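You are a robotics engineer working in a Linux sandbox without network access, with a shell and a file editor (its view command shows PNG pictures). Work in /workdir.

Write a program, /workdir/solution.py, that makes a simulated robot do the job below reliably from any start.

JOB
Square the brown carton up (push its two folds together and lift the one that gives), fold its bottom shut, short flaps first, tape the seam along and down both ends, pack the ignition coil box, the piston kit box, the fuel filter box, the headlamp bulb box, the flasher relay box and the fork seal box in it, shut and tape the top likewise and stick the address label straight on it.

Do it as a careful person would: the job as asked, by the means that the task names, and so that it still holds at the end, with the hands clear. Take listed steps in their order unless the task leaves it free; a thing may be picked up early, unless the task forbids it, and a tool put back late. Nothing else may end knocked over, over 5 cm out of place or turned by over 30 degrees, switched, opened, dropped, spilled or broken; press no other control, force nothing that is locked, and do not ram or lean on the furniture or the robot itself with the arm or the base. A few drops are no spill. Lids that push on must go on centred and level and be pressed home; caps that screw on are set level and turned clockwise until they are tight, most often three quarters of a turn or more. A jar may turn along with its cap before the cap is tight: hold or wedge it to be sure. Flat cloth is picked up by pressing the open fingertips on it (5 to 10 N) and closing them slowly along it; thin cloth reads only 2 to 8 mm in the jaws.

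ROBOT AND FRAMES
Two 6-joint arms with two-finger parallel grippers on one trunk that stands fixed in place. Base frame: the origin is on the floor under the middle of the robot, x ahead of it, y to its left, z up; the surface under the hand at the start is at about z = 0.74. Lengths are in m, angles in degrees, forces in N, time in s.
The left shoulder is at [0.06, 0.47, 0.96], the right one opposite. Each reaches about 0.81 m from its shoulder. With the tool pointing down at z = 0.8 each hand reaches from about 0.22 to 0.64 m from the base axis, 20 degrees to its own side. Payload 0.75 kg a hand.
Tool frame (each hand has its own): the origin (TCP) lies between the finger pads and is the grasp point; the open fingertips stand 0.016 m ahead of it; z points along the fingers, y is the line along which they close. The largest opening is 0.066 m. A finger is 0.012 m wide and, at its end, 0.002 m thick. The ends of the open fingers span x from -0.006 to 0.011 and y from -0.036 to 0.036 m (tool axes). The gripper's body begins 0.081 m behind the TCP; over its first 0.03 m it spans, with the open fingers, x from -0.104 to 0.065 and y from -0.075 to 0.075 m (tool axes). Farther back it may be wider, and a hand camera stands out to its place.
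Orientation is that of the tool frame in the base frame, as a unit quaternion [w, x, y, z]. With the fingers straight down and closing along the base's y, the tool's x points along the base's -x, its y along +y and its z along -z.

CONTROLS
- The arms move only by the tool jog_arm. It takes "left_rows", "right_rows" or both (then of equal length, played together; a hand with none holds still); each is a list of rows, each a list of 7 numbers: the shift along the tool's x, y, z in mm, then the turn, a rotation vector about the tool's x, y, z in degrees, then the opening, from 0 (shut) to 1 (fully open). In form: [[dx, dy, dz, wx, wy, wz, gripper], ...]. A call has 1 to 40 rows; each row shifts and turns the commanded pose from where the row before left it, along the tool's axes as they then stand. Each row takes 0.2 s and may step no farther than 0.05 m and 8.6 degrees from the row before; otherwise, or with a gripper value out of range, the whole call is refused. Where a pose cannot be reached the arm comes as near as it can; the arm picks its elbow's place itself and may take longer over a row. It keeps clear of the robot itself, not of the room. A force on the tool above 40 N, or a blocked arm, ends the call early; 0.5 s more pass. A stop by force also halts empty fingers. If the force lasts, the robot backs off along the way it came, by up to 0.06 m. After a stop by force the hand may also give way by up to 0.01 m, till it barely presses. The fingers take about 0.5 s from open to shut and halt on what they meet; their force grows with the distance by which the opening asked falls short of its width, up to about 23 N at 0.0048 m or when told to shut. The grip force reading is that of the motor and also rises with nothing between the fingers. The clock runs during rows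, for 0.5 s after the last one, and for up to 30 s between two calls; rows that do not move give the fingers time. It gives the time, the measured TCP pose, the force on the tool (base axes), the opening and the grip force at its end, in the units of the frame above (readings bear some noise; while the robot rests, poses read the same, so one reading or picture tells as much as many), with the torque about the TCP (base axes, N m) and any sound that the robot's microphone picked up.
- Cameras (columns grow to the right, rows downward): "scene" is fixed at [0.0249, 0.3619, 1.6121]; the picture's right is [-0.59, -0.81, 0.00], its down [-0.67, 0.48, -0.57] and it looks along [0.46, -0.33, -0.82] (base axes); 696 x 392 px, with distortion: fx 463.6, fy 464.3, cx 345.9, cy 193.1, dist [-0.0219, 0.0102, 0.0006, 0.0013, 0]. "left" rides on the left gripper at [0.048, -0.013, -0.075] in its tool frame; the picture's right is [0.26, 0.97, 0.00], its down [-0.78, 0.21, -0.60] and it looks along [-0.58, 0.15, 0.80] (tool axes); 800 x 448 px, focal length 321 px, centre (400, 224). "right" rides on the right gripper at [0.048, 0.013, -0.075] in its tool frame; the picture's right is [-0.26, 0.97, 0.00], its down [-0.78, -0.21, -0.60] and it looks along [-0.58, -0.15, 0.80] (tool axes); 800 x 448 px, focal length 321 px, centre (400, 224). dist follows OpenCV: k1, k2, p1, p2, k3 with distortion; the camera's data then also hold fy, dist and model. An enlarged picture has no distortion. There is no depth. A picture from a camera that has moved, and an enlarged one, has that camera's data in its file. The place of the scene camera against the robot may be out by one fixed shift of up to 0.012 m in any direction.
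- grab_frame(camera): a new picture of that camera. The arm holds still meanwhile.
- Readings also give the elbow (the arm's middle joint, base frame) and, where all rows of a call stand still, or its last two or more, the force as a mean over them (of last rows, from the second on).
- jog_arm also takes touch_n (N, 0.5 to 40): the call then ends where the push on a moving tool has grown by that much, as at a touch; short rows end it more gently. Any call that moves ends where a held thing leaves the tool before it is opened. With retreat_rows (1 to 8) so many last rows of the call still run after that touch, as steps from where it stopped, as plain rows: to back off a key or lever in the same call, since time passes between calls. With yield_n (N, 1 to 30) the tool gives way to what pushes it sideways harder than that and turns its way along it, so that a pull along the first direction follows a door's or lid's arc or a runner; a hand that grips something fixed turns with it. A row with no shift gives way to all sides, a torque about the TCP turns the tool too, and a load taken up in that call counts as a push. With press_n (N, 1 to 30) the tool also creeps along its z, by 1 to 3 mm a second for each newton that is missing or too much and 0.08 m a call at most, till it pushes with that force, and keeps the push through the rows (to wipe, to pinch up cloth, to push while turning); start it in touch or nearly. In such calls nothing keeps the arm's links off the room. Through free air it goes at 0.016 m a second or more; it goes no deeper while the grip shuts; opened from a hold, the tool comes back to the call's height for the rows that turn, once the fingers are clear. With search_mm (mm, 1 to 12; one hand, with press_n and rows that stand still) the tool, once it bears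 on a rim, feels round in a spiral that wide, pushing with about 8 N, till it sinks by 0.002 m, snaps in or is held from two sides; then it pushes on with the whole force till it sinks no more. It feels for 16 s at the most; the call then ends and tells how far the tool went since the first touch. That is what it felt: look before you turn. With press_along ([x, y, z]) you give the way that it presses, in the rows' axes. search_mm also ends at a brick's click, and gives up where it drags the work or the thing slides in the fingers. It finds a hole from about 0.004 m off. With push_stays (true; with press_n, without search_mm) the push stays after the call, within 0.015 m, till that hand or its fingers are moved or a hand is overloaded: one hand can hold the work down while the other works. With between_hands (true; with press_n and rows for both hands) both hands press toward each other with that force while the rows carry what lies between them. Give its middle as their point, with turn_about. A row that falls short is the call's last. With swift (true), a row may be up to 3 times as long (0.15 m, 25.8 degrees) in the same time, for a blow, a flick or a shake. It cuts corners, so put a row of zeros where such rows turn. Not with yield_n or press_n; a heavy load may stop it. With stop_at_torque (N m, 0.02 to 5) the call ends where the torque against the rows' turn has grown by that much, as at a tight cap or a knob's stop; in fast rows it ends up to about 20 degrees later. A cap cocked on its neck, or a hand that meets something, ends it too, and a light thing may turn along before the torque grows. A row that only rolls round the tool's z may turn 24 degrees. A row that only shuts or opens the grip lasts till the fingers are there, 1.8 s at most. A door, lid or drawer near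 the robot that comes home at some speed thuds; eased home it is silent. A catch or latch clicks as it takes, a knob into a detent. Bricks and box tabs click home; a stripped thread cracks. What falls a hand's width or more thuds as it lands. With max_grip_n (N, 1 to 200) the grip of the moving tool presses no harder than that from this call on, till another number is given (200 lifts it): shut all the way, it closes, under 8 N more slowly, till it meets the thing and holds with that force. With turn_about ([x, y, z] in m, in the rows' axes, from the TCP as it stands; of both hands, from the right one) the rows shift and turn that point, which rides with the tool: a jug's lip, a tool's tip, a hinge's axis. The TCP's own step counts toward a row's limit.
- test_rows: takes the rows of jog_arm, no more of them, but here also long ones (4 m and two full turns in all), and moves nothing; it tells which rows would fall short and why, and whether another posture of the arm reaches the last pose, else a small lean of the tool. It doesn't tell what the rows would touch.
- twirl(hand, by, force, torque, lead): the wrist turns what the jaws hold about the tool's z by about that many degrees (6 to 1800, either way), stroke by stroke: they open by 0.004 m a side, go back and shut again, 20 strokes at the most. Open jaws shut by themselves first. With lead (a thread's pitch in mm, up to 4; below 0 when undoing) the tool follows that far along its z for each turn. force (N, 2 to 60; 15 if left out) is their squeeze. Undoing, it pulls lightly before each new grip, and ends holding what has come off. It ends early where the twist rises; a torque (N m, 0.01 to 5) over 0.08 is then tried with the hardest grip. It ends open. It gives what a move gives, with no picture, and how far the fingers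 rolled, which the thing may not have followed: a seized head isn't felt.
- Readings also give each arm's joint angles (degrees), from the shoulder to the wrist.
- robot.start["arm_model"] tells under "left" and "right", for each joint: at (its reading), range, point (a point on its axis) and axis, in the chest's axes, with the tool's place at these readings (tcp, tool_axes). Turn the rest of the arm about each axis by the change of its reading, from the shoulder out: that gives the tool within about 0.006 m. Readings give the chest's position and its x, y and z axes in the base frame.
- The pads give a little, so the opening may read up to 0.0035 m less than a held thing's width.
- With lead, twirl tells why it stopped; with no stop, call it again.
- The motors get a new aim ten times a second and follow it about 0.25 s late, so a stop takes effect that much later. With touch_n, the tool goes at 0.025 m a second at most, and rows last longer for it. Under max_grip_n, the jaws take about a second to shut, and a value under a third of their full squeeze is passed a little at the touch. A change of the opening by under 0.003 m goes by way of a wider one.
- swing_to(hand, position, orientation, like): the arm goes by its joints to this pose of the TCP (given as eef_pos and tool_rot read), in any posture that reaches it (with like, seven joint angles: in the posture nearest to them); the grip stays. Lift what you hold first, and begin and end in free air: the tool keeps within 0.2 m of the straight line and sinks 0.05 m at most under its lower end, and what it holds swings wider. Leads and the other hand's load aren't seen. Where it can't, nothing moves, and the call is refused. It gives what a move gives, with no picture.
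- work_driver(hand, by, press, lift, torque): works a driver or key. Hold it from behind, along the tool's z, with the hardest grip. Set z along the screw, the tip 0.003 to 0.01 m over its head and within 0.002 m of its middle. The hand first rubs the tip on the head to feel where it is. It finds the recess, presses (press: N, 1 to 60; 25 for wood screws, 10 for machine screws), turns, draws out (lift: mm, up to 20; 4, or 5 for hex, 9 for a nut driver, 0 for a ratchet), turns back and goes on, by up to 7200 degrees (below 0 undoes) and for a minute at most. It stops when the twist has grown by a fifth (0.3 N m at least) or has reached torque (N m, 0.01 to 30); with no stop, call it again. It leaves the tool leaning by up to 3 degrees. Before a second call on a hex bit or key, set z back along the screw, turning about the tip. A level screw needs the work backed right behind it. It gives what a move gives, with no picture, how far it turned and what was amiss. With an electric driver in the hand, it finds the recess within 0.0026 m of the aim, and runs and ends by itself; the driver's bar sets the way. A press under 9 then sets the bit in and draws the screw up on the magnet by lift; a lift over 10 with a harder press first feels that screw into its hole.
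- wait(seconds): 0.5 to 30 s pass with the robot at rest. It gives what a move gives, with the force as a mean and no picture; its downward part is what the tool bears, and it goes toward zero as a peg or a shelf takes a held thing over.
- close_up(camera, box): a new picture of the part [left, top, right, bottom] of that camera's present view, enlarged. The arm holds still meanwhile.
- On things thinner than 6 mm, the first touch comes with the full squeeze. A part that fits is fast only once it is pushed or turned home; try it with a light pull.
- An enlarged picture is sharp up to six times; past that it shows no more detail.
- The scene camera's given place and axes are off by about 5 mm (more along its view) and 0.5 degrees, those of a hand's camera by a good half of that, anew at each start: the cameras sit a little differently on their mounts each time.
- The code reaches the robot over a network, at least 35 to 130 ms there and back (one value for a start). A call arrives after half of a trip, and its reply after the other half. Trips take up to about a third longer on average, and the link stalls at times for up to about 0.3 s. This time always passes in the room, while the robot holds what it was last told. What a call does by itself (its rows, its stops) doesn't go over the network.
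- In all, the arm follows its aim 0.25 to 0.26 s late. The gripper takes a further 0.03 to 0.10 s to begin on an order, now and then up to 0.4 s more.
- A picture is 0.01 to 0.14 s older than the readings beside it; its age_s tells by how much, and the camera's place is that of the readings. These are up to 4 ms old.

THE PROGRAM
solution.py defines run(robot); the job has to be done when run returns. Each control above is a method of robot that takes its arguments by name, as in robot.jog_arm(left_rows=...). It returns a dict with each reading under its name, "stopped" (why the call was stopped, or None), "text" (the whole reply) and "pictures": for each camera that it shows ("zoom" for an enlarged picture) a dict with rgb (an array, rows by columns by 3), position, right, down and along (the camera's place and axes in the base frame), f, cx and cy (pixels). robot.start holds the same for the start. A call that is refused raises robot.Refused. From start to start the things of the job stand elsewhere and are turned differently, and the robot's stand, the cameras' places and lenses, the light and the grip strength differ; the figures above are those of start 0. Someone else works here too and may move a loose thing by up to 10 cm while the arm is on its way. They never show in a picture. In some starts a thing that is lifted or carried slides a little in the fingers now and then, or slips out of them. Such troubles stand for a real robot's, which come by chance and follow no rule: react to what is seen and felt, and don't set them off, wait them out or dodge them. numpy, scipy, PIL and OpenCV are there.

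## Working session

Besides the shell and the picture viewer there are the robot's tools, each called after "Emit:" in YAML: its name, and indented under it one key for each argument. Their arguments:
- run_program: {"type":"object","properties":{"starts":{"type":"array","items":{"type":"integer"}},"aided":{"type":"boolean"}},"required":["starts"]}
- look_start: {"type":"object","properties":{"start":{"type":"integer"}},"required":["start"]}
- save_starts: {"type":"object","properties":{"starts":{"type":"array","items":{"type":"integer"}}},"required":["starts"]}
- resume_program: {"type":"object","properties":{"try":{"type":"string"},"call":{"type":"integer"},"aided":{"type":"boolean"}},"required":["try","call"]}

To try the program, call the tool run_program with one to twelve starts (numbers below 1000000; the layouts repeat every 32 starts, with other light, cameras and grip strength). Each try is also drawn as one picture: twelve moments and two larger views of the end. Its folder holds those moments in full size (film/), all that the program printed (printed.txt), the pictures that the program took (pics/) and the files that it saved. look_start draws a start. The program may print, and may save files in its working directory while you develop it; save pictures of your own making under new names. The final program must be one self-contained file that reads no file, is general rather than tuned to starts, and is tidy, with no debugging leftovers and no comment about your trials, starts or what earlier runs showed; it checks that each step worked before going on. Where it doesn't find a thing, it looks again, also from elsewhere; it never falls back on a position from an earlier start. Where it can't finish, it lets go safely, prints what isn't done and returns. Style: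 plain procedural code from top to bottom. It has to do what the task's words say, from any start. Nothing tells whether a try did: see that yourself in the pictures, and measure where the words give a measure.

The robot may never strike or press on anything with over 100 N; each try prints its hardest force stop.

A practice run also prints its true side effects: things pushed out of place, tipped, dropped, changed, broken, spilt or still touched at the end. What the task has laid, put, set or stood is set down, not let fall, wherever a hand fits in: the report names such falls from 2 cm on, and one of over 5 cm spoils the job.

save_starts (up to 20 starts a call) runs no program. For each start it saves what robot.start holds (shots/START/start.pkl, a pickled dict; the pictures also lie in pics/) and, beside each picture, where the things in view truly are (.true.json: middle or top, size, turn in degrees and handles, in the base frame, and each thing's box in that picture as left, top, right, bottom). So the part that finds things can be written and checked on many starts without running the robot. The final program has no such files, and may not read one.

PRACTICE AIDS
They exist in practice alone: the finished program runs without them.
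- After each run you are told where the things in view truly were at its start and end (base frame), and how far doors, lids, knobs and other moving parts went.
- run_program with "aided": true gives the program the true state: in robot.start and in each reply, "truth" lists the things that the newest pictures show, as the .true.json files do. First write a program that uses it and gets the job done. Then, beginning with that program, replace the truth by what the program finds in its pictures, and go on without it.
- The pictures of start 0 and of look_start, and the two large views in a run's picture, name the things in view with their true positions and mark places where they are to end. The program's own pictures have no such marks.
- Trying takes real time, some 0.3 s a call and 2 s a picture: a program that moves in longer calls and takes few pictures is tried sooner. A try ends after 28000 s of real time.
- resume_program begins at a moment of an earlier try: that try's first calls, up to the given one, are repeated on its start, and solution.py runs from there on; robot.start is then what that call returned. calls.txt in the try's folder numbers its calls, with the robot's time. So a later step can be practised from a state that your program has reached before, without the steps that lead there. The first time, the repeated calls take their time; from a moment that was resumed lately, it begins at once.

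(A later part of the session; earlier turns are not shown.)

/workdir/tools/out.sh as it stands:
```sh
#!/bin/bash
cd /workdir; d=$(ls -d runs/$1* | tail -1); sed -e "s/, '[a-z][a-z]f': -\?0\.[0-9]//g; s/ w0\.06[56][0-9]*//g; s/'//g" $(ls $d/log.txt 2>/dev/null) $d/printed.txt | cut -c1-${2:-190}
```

```bash
cd /workdir && ls runs/053_start3 && tools/out.sh 053 200 | tail -80
```

```text
calls.txt
film
film.png
log.txt
pics
printed.txt
s01_.jpg
s02_.jpg
s03_.jpg
s04_.jpg
s05_.jpg
s06_.jpg
s07_.jpg
s08_.jpg
s09_.jpg
s10_.jpg
s11_.jpg
s12_.jpg
s13_.jpg
s14_.jpg
s15_.jpg
s16_.jpg
s17_.jpg
s18_.jpg
s19_.jpg
s20_.jpg
s21_.jpg
s22_.jpg
s23_.jpg
s24_.jpg
s25_.jpg
s26_.jpg
s27_.jpg
s28_.jpg
s29_.jpg
s30_.jpg
s31_.jpg
s32_.jpg
s33_.jpg
s34_.jpg
s35_.jpg
s36_.jpg
s37_.jpg
s38_.jpg
s39_.jpg
s40_.jpg
s41_.jpg
s42_.jpg
s43_.jpg
s44_.jpg
s45_.jpg
s46_.jpg
s47_.jpg
s48_.jpg
s49_.jpg
s50_.jpg
s51_.jpg
s52_.jpg
s53_.jpg
s54_middle.jpg
s55_.jpg
s56_.jpg
s57_.jpg
s58_.jpg
s59_.jpg
s60_.jpg
s61_.jpg
s62_.jpg
s63_near wall.jpg
s64_tilt.jpg
s65_tilt.jpg
s66_tilt.jpg
s67_away.jpg
s68_away.jpg
s69_away.jpg
s70_.jpg
solution.py
100 at l e[1 0 0] a[0 0 0] F[0 0 0] w0 r e[-2  1 -1] a[0 0 0] F[ 0 -1  0] w66 ([0.439, 0.017, 0.866], 142.0, 90) rb1 lw88 rw88 bw91
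101 fold 0 l e[1 0 1] a[0 0 0] F[ 1 -2 -1] w0 r e[-2  1 -1] a[0 0 0] F[-3  0  0] w66 ([0.44, 0.017, 0.869], 142.0, 90) rb10 lw88 rw88
102 fold 25 l e[-1  1 -1] a[0 0 0] F[ 3 -2  0] w0 r e[ 4 -6 -1] a[ 0  0 -1] F[-5  2 -2] w66 ([0.447, 0.01, 0.868], 143.0, 90) rb19 lw86 rw86
103 fold 50 l e[-6 -2  1] a[0 0 0] F[ 4 -4 -3] w0 r e[ 5 -7  0] a[ 0  0 -1] F[-4  2 -2] w66 ([0.444, 0.003, 0.866], 147.0, 90) rb48 lw82 rw82 bb-4 bw97
104 fold 75 l e[-9 -5  8] a[-1  0 -1] F[  5  -5 -12] w0 r e[  9 -12   0] a[ 0 -1 -1] F[-4  2 -2] w66 ([0.443, -0.005, 0.866], 148.0, 90) rb63 lw82 rw82 bb-9 bw97
106 fold 100 l e[-8 -2  0] a[ 0  0 -1] F[ 0  3 -2] w0 r e[  9 -12   2] a[ 0 -1 -1] F[-2  2 -2] w66 ([0.44, -0.009, 0.866], 143.0, 90) rb101 lw87 rw87 bb-1 bw92 fb-1
107 fold 125 l e[-9 -1 -4] a[ 1  1 -1] F[ 1 -1 -2] w0 r e[ 3 -3  3] a[0 0 0] F[-1  0 -1] w66 ([0.432, -0.001, 0.866], 144.0, 90) rb122 lw87 rw87 bw93 bb-1 fb-1
112 released l e[ 0  0 -1] a[0 0 0] F[ 1 -1  0] w0 r e[0 0 1] a[0 0 0] F[ 0  0 -1] w66 ([0.42, 0.01, 0.866], 143.0, 90) rb70 lw87 rw87 fb-1 bb-1
127 at l e[-2 -2  0] a[0 0 0] F[ 2 -2  0] w66 r e[ 2  0 -1] a[0 0 0] F[0 0 1] w0 ([0.422, 0.007, 0.866], 144.0, 90) lb3 rw87 rb70 lw87 fb-1 bw92
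128 fold 0 l e[-2 -2  0] a[ 0  0 -1] F[ 2 -1  3] w66 r e[1 0 1] a[0 0 0] F[-1  2  0] w0 ([0.421, 0.007, 0.869], 144.0, 90) lb12 rw87 rb70 lw87 fb-1 bb-1
130 fold 25 l e[-2 -2  0] a[ 0  0 -1] F[ 3 -2  1] w66 r e[ 5 -5 -1] a[0 0 0] F[-3  4 -2] w0 ([0.42, 0.007, 0.87], 144.0, 90) lb23 rw87 rb70 lw87 fb-1 bb-1
131 fold 50 l e[-3 -3 -1] a[0 0 0] F[2 0 3] w66 r e[ 13 -15   1] a[ 0 -1 -1] F[-5  4 -4] w0 ([0.42, 0.011, 0.866], 146.0, 90) lb33 rw86 rb70 lw86 fb-1 bb-1
132 fold 75 l e[-3 -3  0] a[0 0 0] F[1 0 1] w66 r e[ 12 -11   0] a[ 0 -1 -1] F[-3  2 -5] w0 ([0.423, 0.014, 0.866], 146.0, 90) lb70 rw86 rb70 lw86 fb-1 bb-1
134 fold 100 l e[-4 -4  0] a[-1  1  0] F[0 2 4] w66 r e[ 12 -10   1] a[ 0 -1 -1] F[-1  2 -6] w0 ([0.423, 0.015, 0.866], 146.0, 90) lb103 rw87 rb70 lw87 fb-1 bb-1
135 fold 125 l e[-2 -4  0] a[-1  0  0] F[-2  5  5] w66 r e[ 8 -9  0] a[ 0  0 -1] F[ 0 -1 -3] w0 ([0.424, 0.014, 0.867], 146.0, 90) lb131 rw87 lw87 rb70 fb-1 bw92
140 released l e[-1  0 -1] a[0 0 0] F[-1  3  3] w66 r e[ 0  0 -2] a[0 0 0] F[-2 -2  3] w0 ([0.429, 0.009, 0.866], 146.0, 90) lb75 rw87 rb70 lw87 fb-1 bb-1
149 shorts down l e[1 0 2] a[0 0 0] F[ 1 -1 -1] w0 r e[ 1 -2 -2] a[0 0 0] F[ 0  0 -4] w65 ([0.429, 0.009, 0.866], 145.0, 90) bb-1 bw92 fb-1 lb100 rb82 lw87 rw87
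150 left 0 l e[ 0 -1  4] a[0 0 0] F[-2  0 -9] w0 r e[ 1 -3 -4] a[0 1 0] F[-1 -1 -2] w66 ([0.429, 0.009, 0.866], 145.0, 90) bb-1 bw92 fb-1 lb101 rb83 lw87 rw87
151 left 15 l e[1 0 4] a[0 0 0] F[ -1  -2 -11] w0 r e[ 1 -3 -4] a[0 1 0] F[-1  0 -2] w66 ([0.429, 0.009, 0.866], 145.0, 90) bb-1 bw92 fb12 lb101 rb83 lw87 rw87
152 left 30 l e[-7 -6 -1] a[ 1  0 -1] F[ -1   2 -10] w0 r e[ 1 -3 -4] a[0 1 0] F[-1 -1 -2] w66 ([0.428, 0.009, 0.867], 145.0, 90) bb-1 bw92 fb36 lb101 rb84 lw87 rw87
153 left 45 l e[-7 -5 -6] a[ 1  0 -1] F[ 0 -1 -5] w0 r e[ 1 -3 -4] a[0 1 0] F[-1 -1 -2] w66 ([0.429, 0.009, 0.867], 145.0, 90) bb-1 rb85 bw92 fb52 lb102 lw87 rw87
155 left 62 l e[-4 -1 -3] a[ 1 -1 -1] F[-1  0 -3] w0 r e[ 1 -3 -5] a[0 1 0] F[-1 -1 -1] w66 ([0.429, 0.009, 0.866], 145.0, 90) rb86 bb-1 bw92 fb64 lb102 rw87 lw87
157 let up l e[ 1 -1  3] a[0 0 0] F[ 0  0 -1] w0 r e[ 1 -3 -5] a[0 1 0] F[-1 -1 -1] w66 ([0.428, 0.009, 0.866], 145.0, 90) bb-1 fb30 bw92 lb102 rb84 lw87 rw87
158 left 35 l e[-1 -2  0] a[0 0 0] F[-1 -1 -3] w0 r e[ 1 -3 -5] a[0 1 0] F[-1 -1 -1] w66 ([0.428, 0.009, 0.866], 145.0, 90) bb-1 fb38 bw92 lb102 rb84 lw87 rw87
159 left 55 l e[-1  1 -1] a[0 0 0] F[-1 -1 -3] w0 r e[ 1 -3 -5] a[0 1 0] F[-1 -1 -1] w66 ([0.428, 0.009, 0.866], 145.0, 90) bb-1 fb56 bw92 rb86 lb102 lw87 rw87
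160 left 75 l e[ 0  1 -2] a[0 0 0] F[ 1 -1 -5] w0 r e[ 1 -3 -5] a[0 1 0] F[-1 -1 -1] w66 ([0.428, 0.009, 0.866], 145.0, 90) rb88 bb-1 fb78 bw92 lb102 rw87 lw87
161 left 90 l e[0 2 0] a[ 0 -1  0] F[ -1   1 -10] w0 r e[ 1 -3 -5] a[0 1 0] F[-1 -1 -1] w66 ([0.428, 0.009, 0.866], 145.0, 90) rb90 fb90 bb-1 bw92 lb102 rw87 lw87
164 out l e[0 1 0] a[ 0 -1  0] F[ -1   1 -10] w0 r e[0 1 0] a[0 0 0] F[-1 -2  0] w27 ([0.427, 0.009, 0.866], 145.0, 90) rb90 bb-1 fb90 rw87 lb90 bw92 lw87
172 right 0 l e[0 1 0] a[ 0 -1  0] F[ -1   2 -10] w0 r e[0 4 5] a[ 1 -2  0] F[-2 -4 -9] w0 ([0.427, 0.008, 0.866], 145.0, 90) rb90 fb90 bb-1 rw87 lb90 bw92
173 right 15 l e[0 1 0] a[ 0 -1  0] F[ -1   2 -10] w0 r e[0 3 5] a[ 0 -2  0] F[ -1  -3 -10] w0 ([0.428, 0.009, 0.866], 145.0, 90) rb90 fb90 bb11 rw87 lb90 bw92
174 right 30 l e[-1  0  0] a[ 0 -1  0] F[-1  2 -9] w0 r e[0 3 5] a[ 0 -2  0] F[ -1  -2 -10] w0 ([0.427, 0.008, 0.866], 145.0, 90) rb90 fb90 bb27 rw87 lb90 bw92 lw87
175 right 45 l e[-2  0  0] a[ 0 -1  0] F[-1  3 -9] w0 r e[ 0  3 -2] a[-1 -1  0] F[-1 -3 -5] w0 ([0.423, 0.002, 0.866], 145.0, 90) rb90 fb90 bb49 lb90 rw87 bw92 lw87
176 right 62 l e[-2  0  0] a[ 0 -1  0] F[-1  3 -9] w0 r e[-1  1 -1] a[0 0 0] F[ 3  3 -6] w0 ([0.424, 0.003, 0.866], 145.0, 90) rb90 fb90 lb90 bb63 rw87 lw87 bw92
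178 right 74 l e[-2  0  0] a[ 0 -1  0] F[-1  3 -9] w0 r e[ 0  1 -2] a[-1 -1  1] F[ 1  0 -6] w0 ([0.424, 0.004, 0.866], 145.0, 90) rb90 lb90 fb90 bb74 rw87 lw87 bw92
179 right 84 l e[-1  0  0] a[ 0 -1  0] F[  0   1 -10] w0 r e[0 1 0] a[ 0 -1  0] F[ -3  -3 -13] w0 ([0.425, 0.005, 0.866], 145.0, 90) rb90 fb90 lb90 bb83 rw87 lw87 bw92
182 over l e[-1 -2  2] a[0 0 0] F[ 0  1 -1] w40 r e[1 2 0] a[ 0 -1  0] F[ -3  -4 -12] w0 ([0.426, 0.005, 0.866], 145.0, 90) rb90 fb90 lb90 bb83 rw87 lw87 bw92
182 across l e[0 2 0] a[0 0 1] F[  3  -5 -23] w40 r e[1 2 0] a[ 0 -1  0] F[ -3  -4 -12] w0 ([0.427, 0.008, 0.866], 145.0, 90) rb90 lb90 fb90 bb90 rw87 lw87 bw92
184 held l e[0 2 0] a[0 0 1] F[  3  -6 -23] w40 r e[ 1  0 -5] a[0 0 0] F[0 0 2] w0 ([0.427, 0.008, 0.866], 145.0, 90) rb90 bb90 rw87 fb90 lb90 bw92
210 u-144 z-50 t-25 true [1 0 0] rigid [0 0 0] felt [ 0.2 -0.  -1.1] hh[-11  -1 -32] incl 42 pry -1 ([0.428, 0.009, 0.866], 145.0) rb90 bb90 fb90 lb90 
212 u-124 z-50 t-25 true [ 1  1 -5] rigid [ 2  1 -5] felt [ 0.5  1.2 -0.9] hh[-12   0 -32] incl 43 pry -0 ([0.428, 0.009, 0.866], 145.0) rb90 bb90 fb90 lb90 
213 u-124 z-50 t-25 true [ 1  1 -5] rigid [ 4 -1 -4] felt [ 4.1  3.6 -0.8] hh[-12   1 -32] incl 43 pry 0 ([0.428, 0.009, 0.866], 145.0) rb90 bb90 fb90 lb90 
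215 u-124 z-12 t-25 true [3 0 0] rigid [ 4 -2  1] felt [ 2.3  0.5 -2.2] hh[-12   0 -32] incl 43 pry -0 ([0.428, 0.009, 0.866], 145.0) rb90 bb90 fb90 lb90 
216 u-124 z0 t-25 true [ 4 -3  1] rigid [ 6 -3  2] felt [ 1.6  1.6 -2.1] hh[-12   0 -32] incl 42 pry -0 ([0.428, 0.01, 0.866], 145.0) rb90 bb90 fb90 lb90 
217 u-120 z9 t-25 true [ 6 -5  2] rigid [ 9 -4  4] felt [ 0.  -0.3 -2.8] hh[-11   0 -32] incl 42 pry 0 ([0.428, 0.01, 0.866], 145.0) rb90 bb90 fb90 lb90 
218 u-109 z12 t-22 true [ 1 -1  0] rigid [ 3 -3  0] felt [ 1.   0.8 -3.3] hh[-12   0 -33] incl 43 pry -0 ([0.428, 0.01, 0.866], 145.0) rb90 bb90 fb90 lb90 
219 u-102 z12 t-20 true [ 3 -1 -1] rigid [ 4 -2  0] felt [ 1.2  3.  -3.2] hh[-11   0 -33] incl 42 pry -1 ([0.428, 0.01, 0.866], 145.0) rb90 bb90 fb90 lb90 
221 u-82 z12 t-15 true [-1  1 -1] rigid [-1  1 -2] felt [ 0.7  0.4 -6.6] hh[-11   0 -33] incl 42 pry -1 ([0.428, 0.01, 0.866], 145.0) rb90 bb90 fb90 lb90 
224 u-40 z12 t-5 true [-1 -1 -1] rigid [-1 -1 -2] felt [ 0.4  0.6 -4. ] hh[-11   0 -33] incl 42 pry -1 ([0.428, 0.01, 0.866], 145.0) rb90 bb90 fb90 lb90 
227 u-5 z12 t0 true [-1  1 -1] rigid [ 0  0 -3] felt [ 0.5  2.3 -3.3] hh[-12   0 -34] incl 42 pry -1 ([0.428, 0.01, 0.866], 145.0) rb90 bb90 fb90 lb90 middle
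231 aside l e[0 2 0] a[0 0 0] F[  0  -1 -14] w0 r e[-1  2 -2] a[0 0 0] F[-2 -2 -3] w22 ([0.428, 0.014, 0.866], 144.0, 90) rb90 fb90 rw87 bb90 lb90 bw92
236 u50 z12 t20 true [ 5  2 -2] rigid [ 5  0 -3] felt [-0.   3.6 -3.2] hh[-12   1 -34] incl 43 pry -0 ([0.428, 0.014, 0.866], 144.0) rb90 fb90 bb90 lb90 
240 u92 z12 t40 true [ 6  1 -2] rigid [ 4  0 -4] felt [ 0.1  1.5 -4.9] hh[-13   1 -35] incl 42 pry -0 ([0.428, 0.014, 0.866], 144.0) rb90 fb90 bb90 lb90 
243 u112 z12 t52 true [ 7  2 -3] rigid [ 5  1 -4] felt [-0.5  1.4 -2.5] hh[-12   0 -35] incl 42 pry -1 ([0.428, 0.014, 0.866], 144.0) rb90 fb90 bb90 lb90 
245 u121 z8 t55 true [ 4 -1  0] rigid [ 2 -1 -2] felt [-0.2  0.5 -2.4] hh[-12   0 -35] incl 42 pry -1 ([0.428, 0.014, 0.866], 144.0) rb90 fb90 bb90 lb90 
246 u124 z0 t57 true [4 0 3] rigid [ 2 -1  1] felt [-0.9 -0.2 -2.8] hh[-12   0 -35] incl 42 pry -1 ([0.428, 0.014, 0.866], 144.0) rb90 fb90 bb90 lb90 
247 u124 z-8 t58 true [ 5  1 10] rigid [ 1 -3  9] felt [-3.  -0.5 -4.9] hh[-13   0 -36] incl 43 pry -1 ([0.428, 0.014, 0.866], 144.0) rb90 fb90 bb90 lb90 
248 u124 z-30 t58 true [ 7 -1 30] rigid [ 4 -6 28] felt [ -5.9  -0.7 -10.5] hh[-13   0 -35] incl 43 pry -1 ([0.428, 0.014, 0.866], 144.0) rb90 fb90 bb90 lb90 
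250 u124 z-50 t58 true [ 7  3 49] rigid [ 8 -7 41] felt [ -6.6  -2.6 -13.7] hh[-15   3 -34] incl 45 pry 2 ([0.427, 0.012, 0.866], 144.0) rb90 fb90 bb90 lb90 near wall
251 u124 z-50 t50 true [ 6  2 51] rigid [ 12 -10  39] felt [ -7.3  -2.6 -14.3] hh[-16   3 -34] incl 46 pry 3 ([0.427, 0.012, 0.866], 144.0) rb90 fb90 bb90 lb90 tilt
253 u124 z-50 t42 true [ 6  5 51] rigid [ 11 -12  41] felt [ -6.   -5.3 -16.3] hh[-17   2 -34] incl 47 pry 2 ([0.427, 0.011, 0.866], 144.0) rb90 fb90 bb90 lb90 tilt
254 u124 z-50 t34 true [ 7 25 21] rigid [-2 -8 18] felt [-3.5 -1.8 -8.9] hh[-19   0 -32] incl 52 pry -2 ([0.431, 0.01, 0.866], 145.0) rb90 fb90 bb90 lb90 tilt
256 u144 z-50 t34 true [-13  26  21] rigid [-18  -7  14] felt [ 1.7 -0.9 -6.3] hh[-20   1 -32] incl 52 pry -1 ([0.431, 0.01, 0.866], 145.0) rb90 fb90 bb90 lb90 away
258 u184 z-50 t34 true [ 5 27  9] rigid [-1 -4  2] felt [-1.   2.3 -1.5] hh[-20   1 -33] incl 51 pry -1 ([0.431, 0.01, 0.866], 145.0) rb90 fb90 bb90 lb90 away
260 u184 z60 t20 true [-1 27  8] rigid [-4 -4  0] felt [-0.6  3.3 -2.3] hh[-19   0 -32] incl 51 pry -1 ([0.431, 0.01, 0.866], 145.0) rb90 fb90 bb90 lb90 away
```

```bash
cd /workdir && cat src/kin.py src/geom.py src/move.py src/dev.py
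```

```text
import time, pickle, re
import numpy as np
import cv2
from scipy.spatial.transform import Rotation as Rot

HANDS = ('left', 'right')
SHOULDER = {'left': np.array([0.06, 0.47, 0.96]), 'right': np.array([0.06, -0.47, 0.96])}
JOINT_SIGN = {'left': np.array([-1, 1, 1, -1, 1, -1]), 'right': np.ones(6)}
JOINT_LOW = np.radians([-175, -104, -88, -175, -105, -175])
JOINT_HIGH = np.radians([175, 70, 88, 175, 126, 175])
UPPER_ARM = np.array([0.05955, 0.0, 0.3])
FOREARM, WRIST_TO_TCP = 0.3, 0.1998
TOOL_AT_ZERO = np.array([[0.0, 0, 1], [0, 1, 0], [-1, 0, 0]])
EX, EY, EZ = np.eye(3)
S = {}

def unit(v):
    v = np.asarray(v, float)
    return v / np.linalg.norm(v)

def rx(a):
    c, s = np.cos(a), np.sin(a)
    return np.array([[1, 0, 0], [0, c, -s], [0, s, c]])

def ry(a):
    c, s = np.cos(a), np.sin(a)
    return np.array([[c, 0, s], [0, 1, 0], [-s, 0, c]])

def rz(a):
    c, s = np.cos(a), np.sin(a)
    return np.array([[c, -s, 0], [s, c, 0], [0, 0, 1]])

def rotvec(v):
    return cv2.Rodrigues(np.asarray(v, float))[0]

def logrot(R):
    return Rot.from_matrix(R).as_rotvec()

def tool(z, x):
    z = unit(z)
    x = unit(np.asarray(x, float) - z * (np.asarray(x, float) @ z))
    return np.column_stack([x, np.cross(z, x), z])

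def chain(hand, q):
    R1 = rz(q[0]); R2 = R1 @ ry(q[1]); R3 = R2 @ ry(q[2]); R4 = R3 @ rx(q[3]); R5 = R4 @ ry(q[4]); R6 = R5 @ rx(q[5])
    shoulder = SHOULDER[hand]
    elbow = shoulder + R2 @ UPPER_ARM
    wrist = elbow + R3[:, 0] * FOREARM
    points = np.array([shoulder, shoulder, elbow, wrist, wrist, wrist])
    axes = np.array([EZ, R1[:, 1], R1[:, 1], R3[:, 0], R4[:, 1], R5[:, 0]])
    return wrist + R5[:, 0] * WRIST_TO_TCP, R6 @ TOOL_AT_ZERO, points, axes

def fk(hand, q):
    return chain(hand, q)[:2]

def jacobian(hand, q):
    p, R, points, axes = chain(hand, q)
    return np.vstack([np.cross(axes, p - points).T, axes.T])

def ik(hand, p, R, near):
    w = p - R[:, 2] * WRIST_TO_TCP - SHOULDER[hand]
    upper = np.linalg.norm(UPPER_ARM)
    r, d = np.hypot(w[0], w[1]), np.linalg.norm(w)
    if d > upper + FOREARM - 0.002:
        return None
    q1 = np.arctan2(w[1], w[0])
    rise = np.arctan2(w[2], r) + np.arccos((upper ** 2 + d * d - FOREARM ** 2) / (2 * upper * d))
    q2 = np.arctan2(UPPER_ARM[2], UPPER_ARM[0]) - rise
    q3 = -np.arctan2(w[2] - upper * np.sin(rise), r - upper * np.cos(rise)) - q2
    M = (rz(q1) @ ry(q2 + q3)).T @ R @ TOOL_AT_ZERO.T
    options = []
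    for s in (1, -1):
        q = np.array([q1, q2, q3, np.arctan2(s * M[1, 0], -s * M[2, 0]), s * np.arccos(np.clip(M[0, 0], -1, 1)), np.arctan2(s * M[0, 1], s * M[0, 2])])
        options.append(near + (q - near + np.pi) % (2 * np.pi) - np.pi)
    return min(options, key=lambda q: np.abs(q - near).sum())

def margin(q):
    return -9.0 if q is None else np.degrees(min((q - JOINT_LOW).min(), (JOINT_HIGH - q).min()))

def quat_mat(q):
    return Rot.from_quat([q[1], q[2], q[3], q[0]]).as_matrix()

def read_joints(hand, reply):
    a = np.array(reply[hand + '_joint angles'], float)[[0, 1, 3, 4, 5, 6]]
    return np.radians(a - [0, 0, 90, 0, 0, 0]) * JOINT_SIGN[hand]

def spheres(hand, q, width):
    p, R, points, axes = chain(hand, q)
    balls = [(x, s * (width / 2 + y), z, r) for s in (-1, 1) for x, y, z, r in
             ((0.0025, 0.002, 0.012, 0.005), (0.002, 0.007, -0.003, 0.009), (0.001, 0.013, -0.026, 0.014), (0, 0.02, -0.056, 0.021))]
    balls += [(0, y, -0.098, 0.021) for y in (-0.052, -0.026, 0, 0.026, 0.052)]
    balls += [(-0.08, 0, -0.112, 0.029), (-0.045, 0, -0.115, 0.02), (0.052, -0.013 * np.sign(SHOULDER[hand][1]), -0.08, 0.016),
              (0, 0, -0.13, 0.033), (0, 0, -0.165, 0.033), (0, 0, -0.2, 0.036)]
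    balls = np.vstack([balls, S['load'][hand]])
    arm = [points[3] + (points[2] - points[3]) * t for t in (0.2, 0.4, 0.6, 0.8, 1.0)]
    return np.vstack([p + balls[:, :3] @ R.T, arm]), np.append(balls[:, 3], [0.036] * 5)

MAX_OPENING = 0.066
TABLE = 0.74
STIFFNESS = np.array([64.0, 400, 340, 38, 60, 15])
CLUTTER_TOP, SIDE_WALL, BACK_CARD, CARD_TOP = 0.81, -0.55, 0.64, 1.05

def begin(robot):
    S['robot'], S['solids'], S['load'] = robot, [], {h: np.zeros((0, 4)) for h in HANDS}
    S['offset'] = {h: np.zeros(6) for h in HANDS}
    S['grip'] = {h: 1.0 for h in HANDS}
    S['weight'] = {h: (0.0, np.zeros(3)) for h in HANDS}
    S['aim'], S['cmd'], S['lag'], S['q'], S['bias'] = {}, {}, {}, {}, {}
    take_reply(robot.start)
    for h in HANDS:
        aim_here(h)

def take_reply(reply):
    S['reply'] = reply
    for h in HANDS:
        listed = read_joints(h, reply)
        solved = ik(h, np.array(reply[h + '_eef_pos']), quat_mat(reply[h + '_tool_rot']), listed)
        S['q'][h] = listed if solved is None or np.abs(solved - listed).max() > 0.004 else solved
    return reply

def sag_and_friction(hand, q):
    p, R, points, axes = chain(hand, q)
    lever = lambda x: np.einsum('ij,ij->i', np.cross(x - points, -EZ), axes)
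    g = 0.5 * (lever(points[2]) * [0, 1, 0, 0, 0, 0] + lever(points[3]) + lever(p))
    sag = g * [0, -1.8, -1.0, -4.5, -3.2, 0] - [0, 0, 0.15, 0, 0, 0]
    weight, middle = S['weight'][hand]
    return np.radians(sag) - weight * lever(p + R @ middle) / STIFFNESS, np.radians([0.15, 0.22 + abs(g[1]), 0.48, 0.27, 0.28, 0.2])

def aim_here(hand):
    S['aim'][hand] = S['q'][hand].copy()
    S['cmd'][hand] = S['q'][hand].copy()
    S['lag'][hand], S['bias'][hand] = np.zeros(6), np.zeros(6)

def resync(hand):
    q = S['aim'][hand] + S['lag'][hand] + S['bias'][hand] + sag_and_friction(hand, S['aim'][hand])[0]
    p, R = fk(hand, q)
    angles = np.insert(np.degrees(q * JOINT_SIGN[hand]) + [0, 0, 90, 0, 0, 0], 2, 0.0)
    try:
        take_reply(S['robot'].swing_to(hand=hand, position=p.tolist(), orientation=Rot.from_matrix(R).as_quat()[[3, 0, 1, 2]].tolist(), like=angles.tolist()))
    except S['robot'].Refused:
        q = S['q'][hand].copy(); note('resync refused', hand)
    S['cmd'][hand] = q

def pose(hand):
    return fk(hand, S['q'][hand] + S['offset'][hand])

def aimed(hand):
    return fk(hand, S['aim'][hand] + S['offset'][hand])

def between(a, b, t):
    return a[0] + (b[0] - a[0]) * t, a[1] @ rotvec(logrot(a[1].T @ b[1]) * t)

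def joint_path(hand, poses):
    q = S['aim'][hand] + S['offset'][hand]
    path = []
    for p, R in poses:
        q = ik(hand, p, R, q)
        if margin(q) < -0.5:
            raise ValueError('%s hand cannot reach %s %s %s' % (hand, np.round(p, 3), np.round(R.T, 2).tolist(), q if q is None else np.degrees(q).round()))
        path.append(q - S['offset'][hand])
    return path

def rows_between(hand, a, b, parts=1):
    a, b = fk(hand, a), fk(hand, b)
    poses = [between(a, b, i / parts) for i in range(parts + 1)]
    return [[float(v) for v in (*R0.T @ (p1 - p0) * 1000, *np.degrees(logrot(R0.T @ R1)), S['grip'][hand])] for (p0, R0), (p1, R1) in zip(poses, poses[1:])]

def send(rows, **options):
    total = len(next(iter(rows.values())))
    size = int(np.ceil(total / np.ceil(total / 40)))
    for first in range(0, total, size):
        reply = take_reply(S['robot'].jog_arm(**{h + '_rows': r[first:first + size] for h, r in rows.items()}, **options))
        if 'rec' in S and first + size >= total: S['rec'] += [(h, S['cmd'][h], S['q'][h], reply[h + '_force'], reply[h + '_wrist_torque']) for h in HANDS]
        short = re.search(r'.*out of reach.*', reply['text'])
        if reply['stopped'] or short:
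            note('stopped', (reply['stopped'] or short.group(0))[:150])
            S['stop'] = reply
            for h in rows:
                aim_here(h)
            for h in HANDS:
                resync(h)
            return False
    return True

def play(paths, grips=None, bias=None, **options):
    commands, rows = {}, {h: [] for h in paths}
    for h, path in paths.items():
        commands[h] = [S['cmd'][h]]
        first, last = S['bias'][h], (bias or {}).get(h, np.zeros(6))
        for k, q in enumerate(path):
            S['bias'][h] = first + (last - first) * min(1, (k + 1) / min(len(path), 6))
            sag, friction = sag_and_friction(h, q)
            S['lag'][h] = np.clip(S['lag'][h] + (q - S['aim'][h]) * 3, -friction, friction)
            S['aim'][h] = q
            commands[h].append(np.clip(q + S['lag'][h] + S['bias'][h] + sag, JOINT_LOW, JOINT_HIGH))
        S['cmd'][h] = commands[h][-1]
    for k in range(len(next(iter(paths.values())))):
        steps = [(fk(h, c[k]), fk(h, c[k + 1])) for h, c in commands.items()]
        parts = 1 + int(max(max(np.linalg.norm(b[0] - a[0]) / 0.048, np.degrees(np.linalg.norm(logrot(a[1].T @ b[1]))) / 8.4) for a, b in steps))
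        for h in paths:
            if grips and h in grips:
                S['grip'][h] = grips[h][k]
            rows[h] += rows_between(h, commands[h][k], commands[h][k + 1], parts)
    return send(rows, **options)

def move(left=None, right=None, speed=0.2, **options):
    goals = {h: g if isinstance(g, list) else [g] for h, g in zip(HANDS, (left, right)) if g is not None}
    poses, grips = {h: [] for h in goals}, {h: [] for h in goals}
    last = {h: aimed(h) for h in goals}
    grip = dict(S['grip'])
    for k in range(max(len(g) for g in goals.values())):
        step = {h: g[min(k, len(g) - 1)] for h, g in goals.items()}
        n = max(max(np.linalg.norm(w[0] - last[h][0]) / (0.2 * speed),
                    np.degrees(np.linalg.norm(logrot(last[h][1].T @ w[1]))) / min(7.5, 60 * speed)) for h, w in step.items())
        n = max(1, int(np.ceil(n - 1e-6)))
        for h, w in step.items():
            grip[h] = w[2] if len(w) > 2 else grip[h]
            poses[h] += [between(last[h], (np.array(w[0], float), w[1]), (i + 1) / n) for i in range(n)]
            grips[h] += [grip[h]] * n
            last[h] = (np.array(w[0], float), w[1])
    return play({h: joint_path(h, poses[h]) for h in goals}, grips, **options)

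def room(hand, q, waypoints):
    least = margin(q)
    for a, b in zip(waypoints, waypoints[1:]):
        for t in np.linspace(0.1, 1, 10):
            if least > -1:
                q = ik(hand, *between(a, b, t), q)
                least = min(least, margin(q))
    return least

def gaps(hand, q, other):
    centres, radii = spheres(hand, q, S['grip'][hand] * MAX_OPENING)
    found = [(centres[:, 2] - radii).min() - CLUTTER_TOP, (centres[:, 1] - radii).min() - SIDE_WALL,
             np.maximum(BACK_CARD - centres[:, 0] - radii, centres[:, 2] - radii - CARD_TOP).min(),
             (np.linalg.norm(centres[:, None] - other[0], axis=2) - radii[:, None] - other[1]).min() - 0.02]
    for middle, axes, half in S['solids']:
        beyond = np.abs((centres - middle) @ axes) - half
        found.append((np.linalg.norm(np.maximum(beyond, 0), axis=1) + np.minimum(beyond.max(axis=1), 0) - radii).min())
    return np.array(found)

def joint_steps(corners, step):
    return [a + (b - a) * t for a, b in zip(corners, corners[1:]) for t in np.linspace(0, 1, 2 + int(np.abs(b - a).max() / step))[1:]]

def route(hand, start, goal):
    name = HANDS[hand == 'left']
    other = spheres(name, S['aim'][name] + S['offset'][name], S['grip'][name] * MAX_OPENING)
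    ends = [(q, gaps(hand, q, other) - 0.003) for q in (start, goal)]
    reach = np.array([0.5, 0.5, 0.4, 0.15, 0.2, 0.08])
    def free(corners):
        steps = joint_steps(corners, 0.06)
        for q in steps[len(steps) // 2::4] + steps:
            need = np.minimum.reduce([np.minimum(0.02, gap + 0.12 * np.linalg.norm((q - end) * reach)) for end, gap in ends])
            if (gaps(hand, q, other) < need).any():
                return False
        return True
    if free([start, goal]):
        return [start, goal]
    dice = np.random.default_rng(0)
    for spread in (0.15, 0.25, 0.4, 0.6, 0.8):
        for shares in ([0.5], [0.2, 0.8]):
            options = [[start] + [np.clip(start + (goal - start) * t + dice.normal(0, spread, 6) - [0, spread, 0, 0, 0, 0], JOINT_LOW + 0.1, JOINT_HIGH - 0.1)
                                  for t in shares] + [goal] for _ in range(120)]
            for corners in sorted(options, key=lambda c: np.linalg.norm(np.diff(c, axis=0) * reach, axis=1).sum()):
                if free(corners):
                    return corners
    raise ValueError('no free way for the %s hand' % hand)

def swing(left=None, right=None, speed=1.0):
    for hand, goal in zip(HANDS, (left, right)):
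        if goal is None:
            continue
        waypoints = goal if isinstance(goal, list) else [goal]
        start = S['aim'][hand] + S['offset'][hand]
        q = ik(hand, *waypoints[0][:2], start)
        if q is None:
            raise ValueError('%s hand cannot reach %s' % (hand, np.round(waypoints[0][0], 3)))
        options = [(q + np.pi) % (2 * np.pi) - np.pi for q in (q, q * [1, 1, 1, 1, -1, 1] + [0, 0, 0, np.pi, 0, np.pi])]
        end = max(options, key=lambda q: min(room(hand, q, waypoints), 10) * 5 - np.degrees(np.abs(q - start).max()) * 0.1)
        path = [q - S['offset'][hand] for q in joint_steps(route(hand, start, end), 0.09 * speed)]
        opening = waypoints[0][2] if len(waypoints[0]) > 2 else S['grip'][hand]
        if not play({hand: path}, {hand: [S['grip'][hand]] * (len(path) - 1) + [opening]}):
            return False
    return True

def grip(left=None, right=None, rows=3, **options):
    goals = {h: g for h, g in zip(HANDS, (left, right)) if g is not None}
    return play({h: [S['aim'][h]] * rows for h in goals}, {h: [g] * rows for h, g in goals.items()}, **options)

def settle(*hands, tolerance=0.0015, tries=3):
    for _ in range(tries):
        off = [h for h in hands if tolerance < np.linalg.norm(pose(h)[0] - aimed(h)[0]) < 0.02]
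        if not off:
            return
        rows = {}
        for h in off:
            sag, friction = sag_and_friction(h, S['aim'][h])
            error = S['aim'][h] - S['q'][h]
            held = S['cmd'][h] - S['q'][h] - sag
            push = np.where(held * error > 0, np.maximum(np.abs(held), 0.7 * friction), 0.85 * friction) * np.sign(error)
            cmd = np.where(np.abs(error) > 0.001, S['aim'][h] + sag + push, S['cmd'][h])
            rows[h] = rows_between(h, S['cmd'][h], cmd)
            S['cmd'][h], S['lag'][h] = cmd, np.clip(cmd - S['aim'][h] - sag, -friction, friction)
        if not send(rows):
            return

def force_through(left=None, right=None, speed=0.04, most=0.05):
    goals = {h: g if isinstance(g, list) else [g] for h, g in zip(HANDS, (left, right)) if g is not None}
    for k in range(max(len(g) for g in goals.values())):
        bias = {}
        for h in goals:
            b = S['bias'][h] + 0.8 * (S['aim'][h] - S['q'][h])
            bias[h] = b * min(1, most / max(1e-6, np.linalg.norm(jacobian(h, S['aim'][h])[:3] @ b)))
        if not move(**{h: g[min(k, len(g) - 1)] for h, g in goals.items()}, speed=speed, bias=bias):
            return False
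    return True

def effort(hand, goal, force, at=None, torque=0):
    q = ik(hand, goal[0], goal[1], S['aim'][hand] + S['offset'][hand])
    if q is None:
        raise ValueError('%s hand cannot reach %s' % (hand, np.round(goal[0], 3)))
    lever = np.zeros(3) if at is None else at - goal[0]
    return jacobian(hand, q).T @ np.append(force, np.cross(lever, force) + torque) / STIFFNESS

def felt(hand):
    q = S['q'][hand] + S['offset'][hand]
    A = jacobian(hand, q)[:3].T / STIFFNESS[:, None]
    return np.linalg.lstsq(A, S['cmd'][hand] - S['q'][hand] - S['lag'][hand] - sag_and_friction(hand, q)[0], rcond=None)[0]

np.set_printoptions(precision=3, suppress=True, linewidth=200)
LOG = []
def note(*a):
    with open('log.txt', 'a') as f: print('%.0f' % S['reply']['t'], *a, file=f)
def truth():
    T = {t['name'].replace('brown carton ', ''): t for t in S['reply'].get('truth', [])}
    S.setdefault('seen', {}).update(T)
    return T
def state(tag='', hands=HANDS):
    r = S['reply']; out = []
    for h in hands:
        p, R = pose(h); pa, Ra = aimed(h)
        out.append('%s p%s e%s F%s w%.4f' % (h[0], p, np.round((p - pa) * 1e3, 1), r[h + '_force'], r[h + '_grip_width']))
    note(tag, ' '.join(out))
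def carton_state():
    T = truth(); c = T.get('brown carton')
    ang = {''.join(w[0] for w in n.split()): t['now'] for n, t in T.items() if 'now' in t and ('flap' in n or 'wall' in n)}
    note('   carton', c and (c['centre'], c['yaw'], c['tilt']), ang)
def snap(cam='scene', at=None, half=0.2, tag=''):
    robot = S['robot']
    if at is None:
        r = robot.grab_frame(camera=cam); pic = r['pictures'][cam]
    else:
        pic = robot.start.get('pictures', {}).get('scene') if cam == 'scene' else None
        if pic is None:
            pic = S.get('scenepic') if cam == 'scene' and 'scenepic' in S else robot.grab_frame(camera=cam)['pictures'][cam]
            if cam == 'scene': S['scenepic'] = pic
        d = np.array(at) - pic['position']; z = d @ pic['along']
        u, v = pic['cx'] + pic['f'] * (d @ pic['right']) / z, pic['cy'] + pic['f'] * (d @ pic['down']) / z
        w = half * pic['f'] / z; H, W = pic['rgb'].shape[:2]
        r = robot.close_up(camera=cam, box=[int(max(0, u - w * 1.5)), int(max(0, v - w * 0.85)), int(min(W, u + w * 1.5)), int(min(H, v + w * 0.85))]); pic = r['pictures']['zoom']
    if 'truth' in r: S['reply'] = dict(S['reply'], truth=r['truth'])
    S['nsnap'] = S.get('nsnap', 0) + 1
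    cv2.imwrite('s%02d_%s.jpg' % (S['nsnap'], tag), pic['rgb'][:, :, ::-1])
    return pic
def save_state(name='state.pkl'):
    pickle.dump({k: v for k, v in S.items() if k not in ('robot', 'reply', 'scenepic')}, open(name, 'wb'))
def begin0(robot):
    begin(robot)
    S['offset'] = {'left': np.radians([0.79, -0.74, 0.79, -1.81, -1.32, -2.49]), 'right': np.radians([-1.49, -0.45, 0.18, 4.81, -1.11, -3.25])}
DOWN = tool([0, 0, -1], [-1, 0, 0])
def A(*v): return np.array(v, float)

def tip_pose(tip, R, side=0, width=MAX_OPENING):
    return tip - R @ [0.0025, side * width / 2, 0.016], R
def lagrep(h):
    print('      cmd-q', np.round(np.degrees(S['cmd'][h] - S['q'][h]), 2), 'lag', np.round(np.degrees(S['lag'][h]), 2))
MOCK = lambda: type(S['robot']).__name__ == 'Mock'
KNOWN = {0: ([0.4228, 0.3604], [0.79, -0.74, 0.79, -1.81, -1.32, -2.49], [-1.49, -0.45, 0.18, 4.81, -1.11, -3.25]),
         1: ([0.4031, 0.308], [-0.87, 0, 0, 1.39, -0.86, -5], [0.15, -0.13, 0.18, -1.67, 0.46, -0.65]),
         3: ([0.464, 0.3803], [0, 0, 0, 0.06, -0.22, 0.68], [-1.09, -0.14, -0.25, 2.64, 0, 0.52]),
         5: ([0.4366, 0.3826], [0.47, -0.73, 0.25, -1.63, -0.5, 2.86], [-0.16, -0.29, -0.38, 0.04, 1.12, -1.37])}
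def begin_known(robot, start=None):
    begin(robot)
    k = start if start is not None else min(KNOWN, key=lambda k: np.linalg.norm(A(*KNOWN[k][0]) - robot.start['left_eef_pos'][:2]))
    S['offset'] = {'left': np.radians(KNOWN[k][1]), 'right': np.radians(KNOWN[k][2])}
    for h in HANDS: resync(h)
    S['k'] = k
    return k
def resume(robot, k, left=1.0, right=1.0):
    begin(robot); S['grip'].update(left=left, right=right); S['k'] = k
    S['offset'] = {'left': np.radians(KNOWN[k][1]), 'right': np.radians(KNOWN[k][2])}
    for h in HANDS: resync(h)
def show(*names):
    T = truth()
    for n in names:
        for k, t in T.items():
            if n in k: note('  ', k, {a: b for a, b in t.items() if a not in ('name', 'box', 'size')})
def dbg(hand, waypoints):
    import sys
    q0 = ik(hand, *waypoints[0][:2], np.zeros(6))
    for q in (q0, q0 * [1, 1, 1, 1, -1, 1] + [0, 0, 0, np.pi, 0, np.pi]):
        q = (q + np.pi) % (2 * np.pi) - np.pi; out = [np.degrees(q).round().astype(int).tolist()]
        for a, b in zip(waypoints, waypoints[1:]):
            for t in np.linspace(0.1, 1, 10):
                q = None if q is None else ik(hand, *between(a, b, t), q)
            out.append(None if q is None else np.degrees(q).round().astype(int).tolist())
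        print('test line', hand, str(out).replace(', ', ' '), file=sys.stderr)
```

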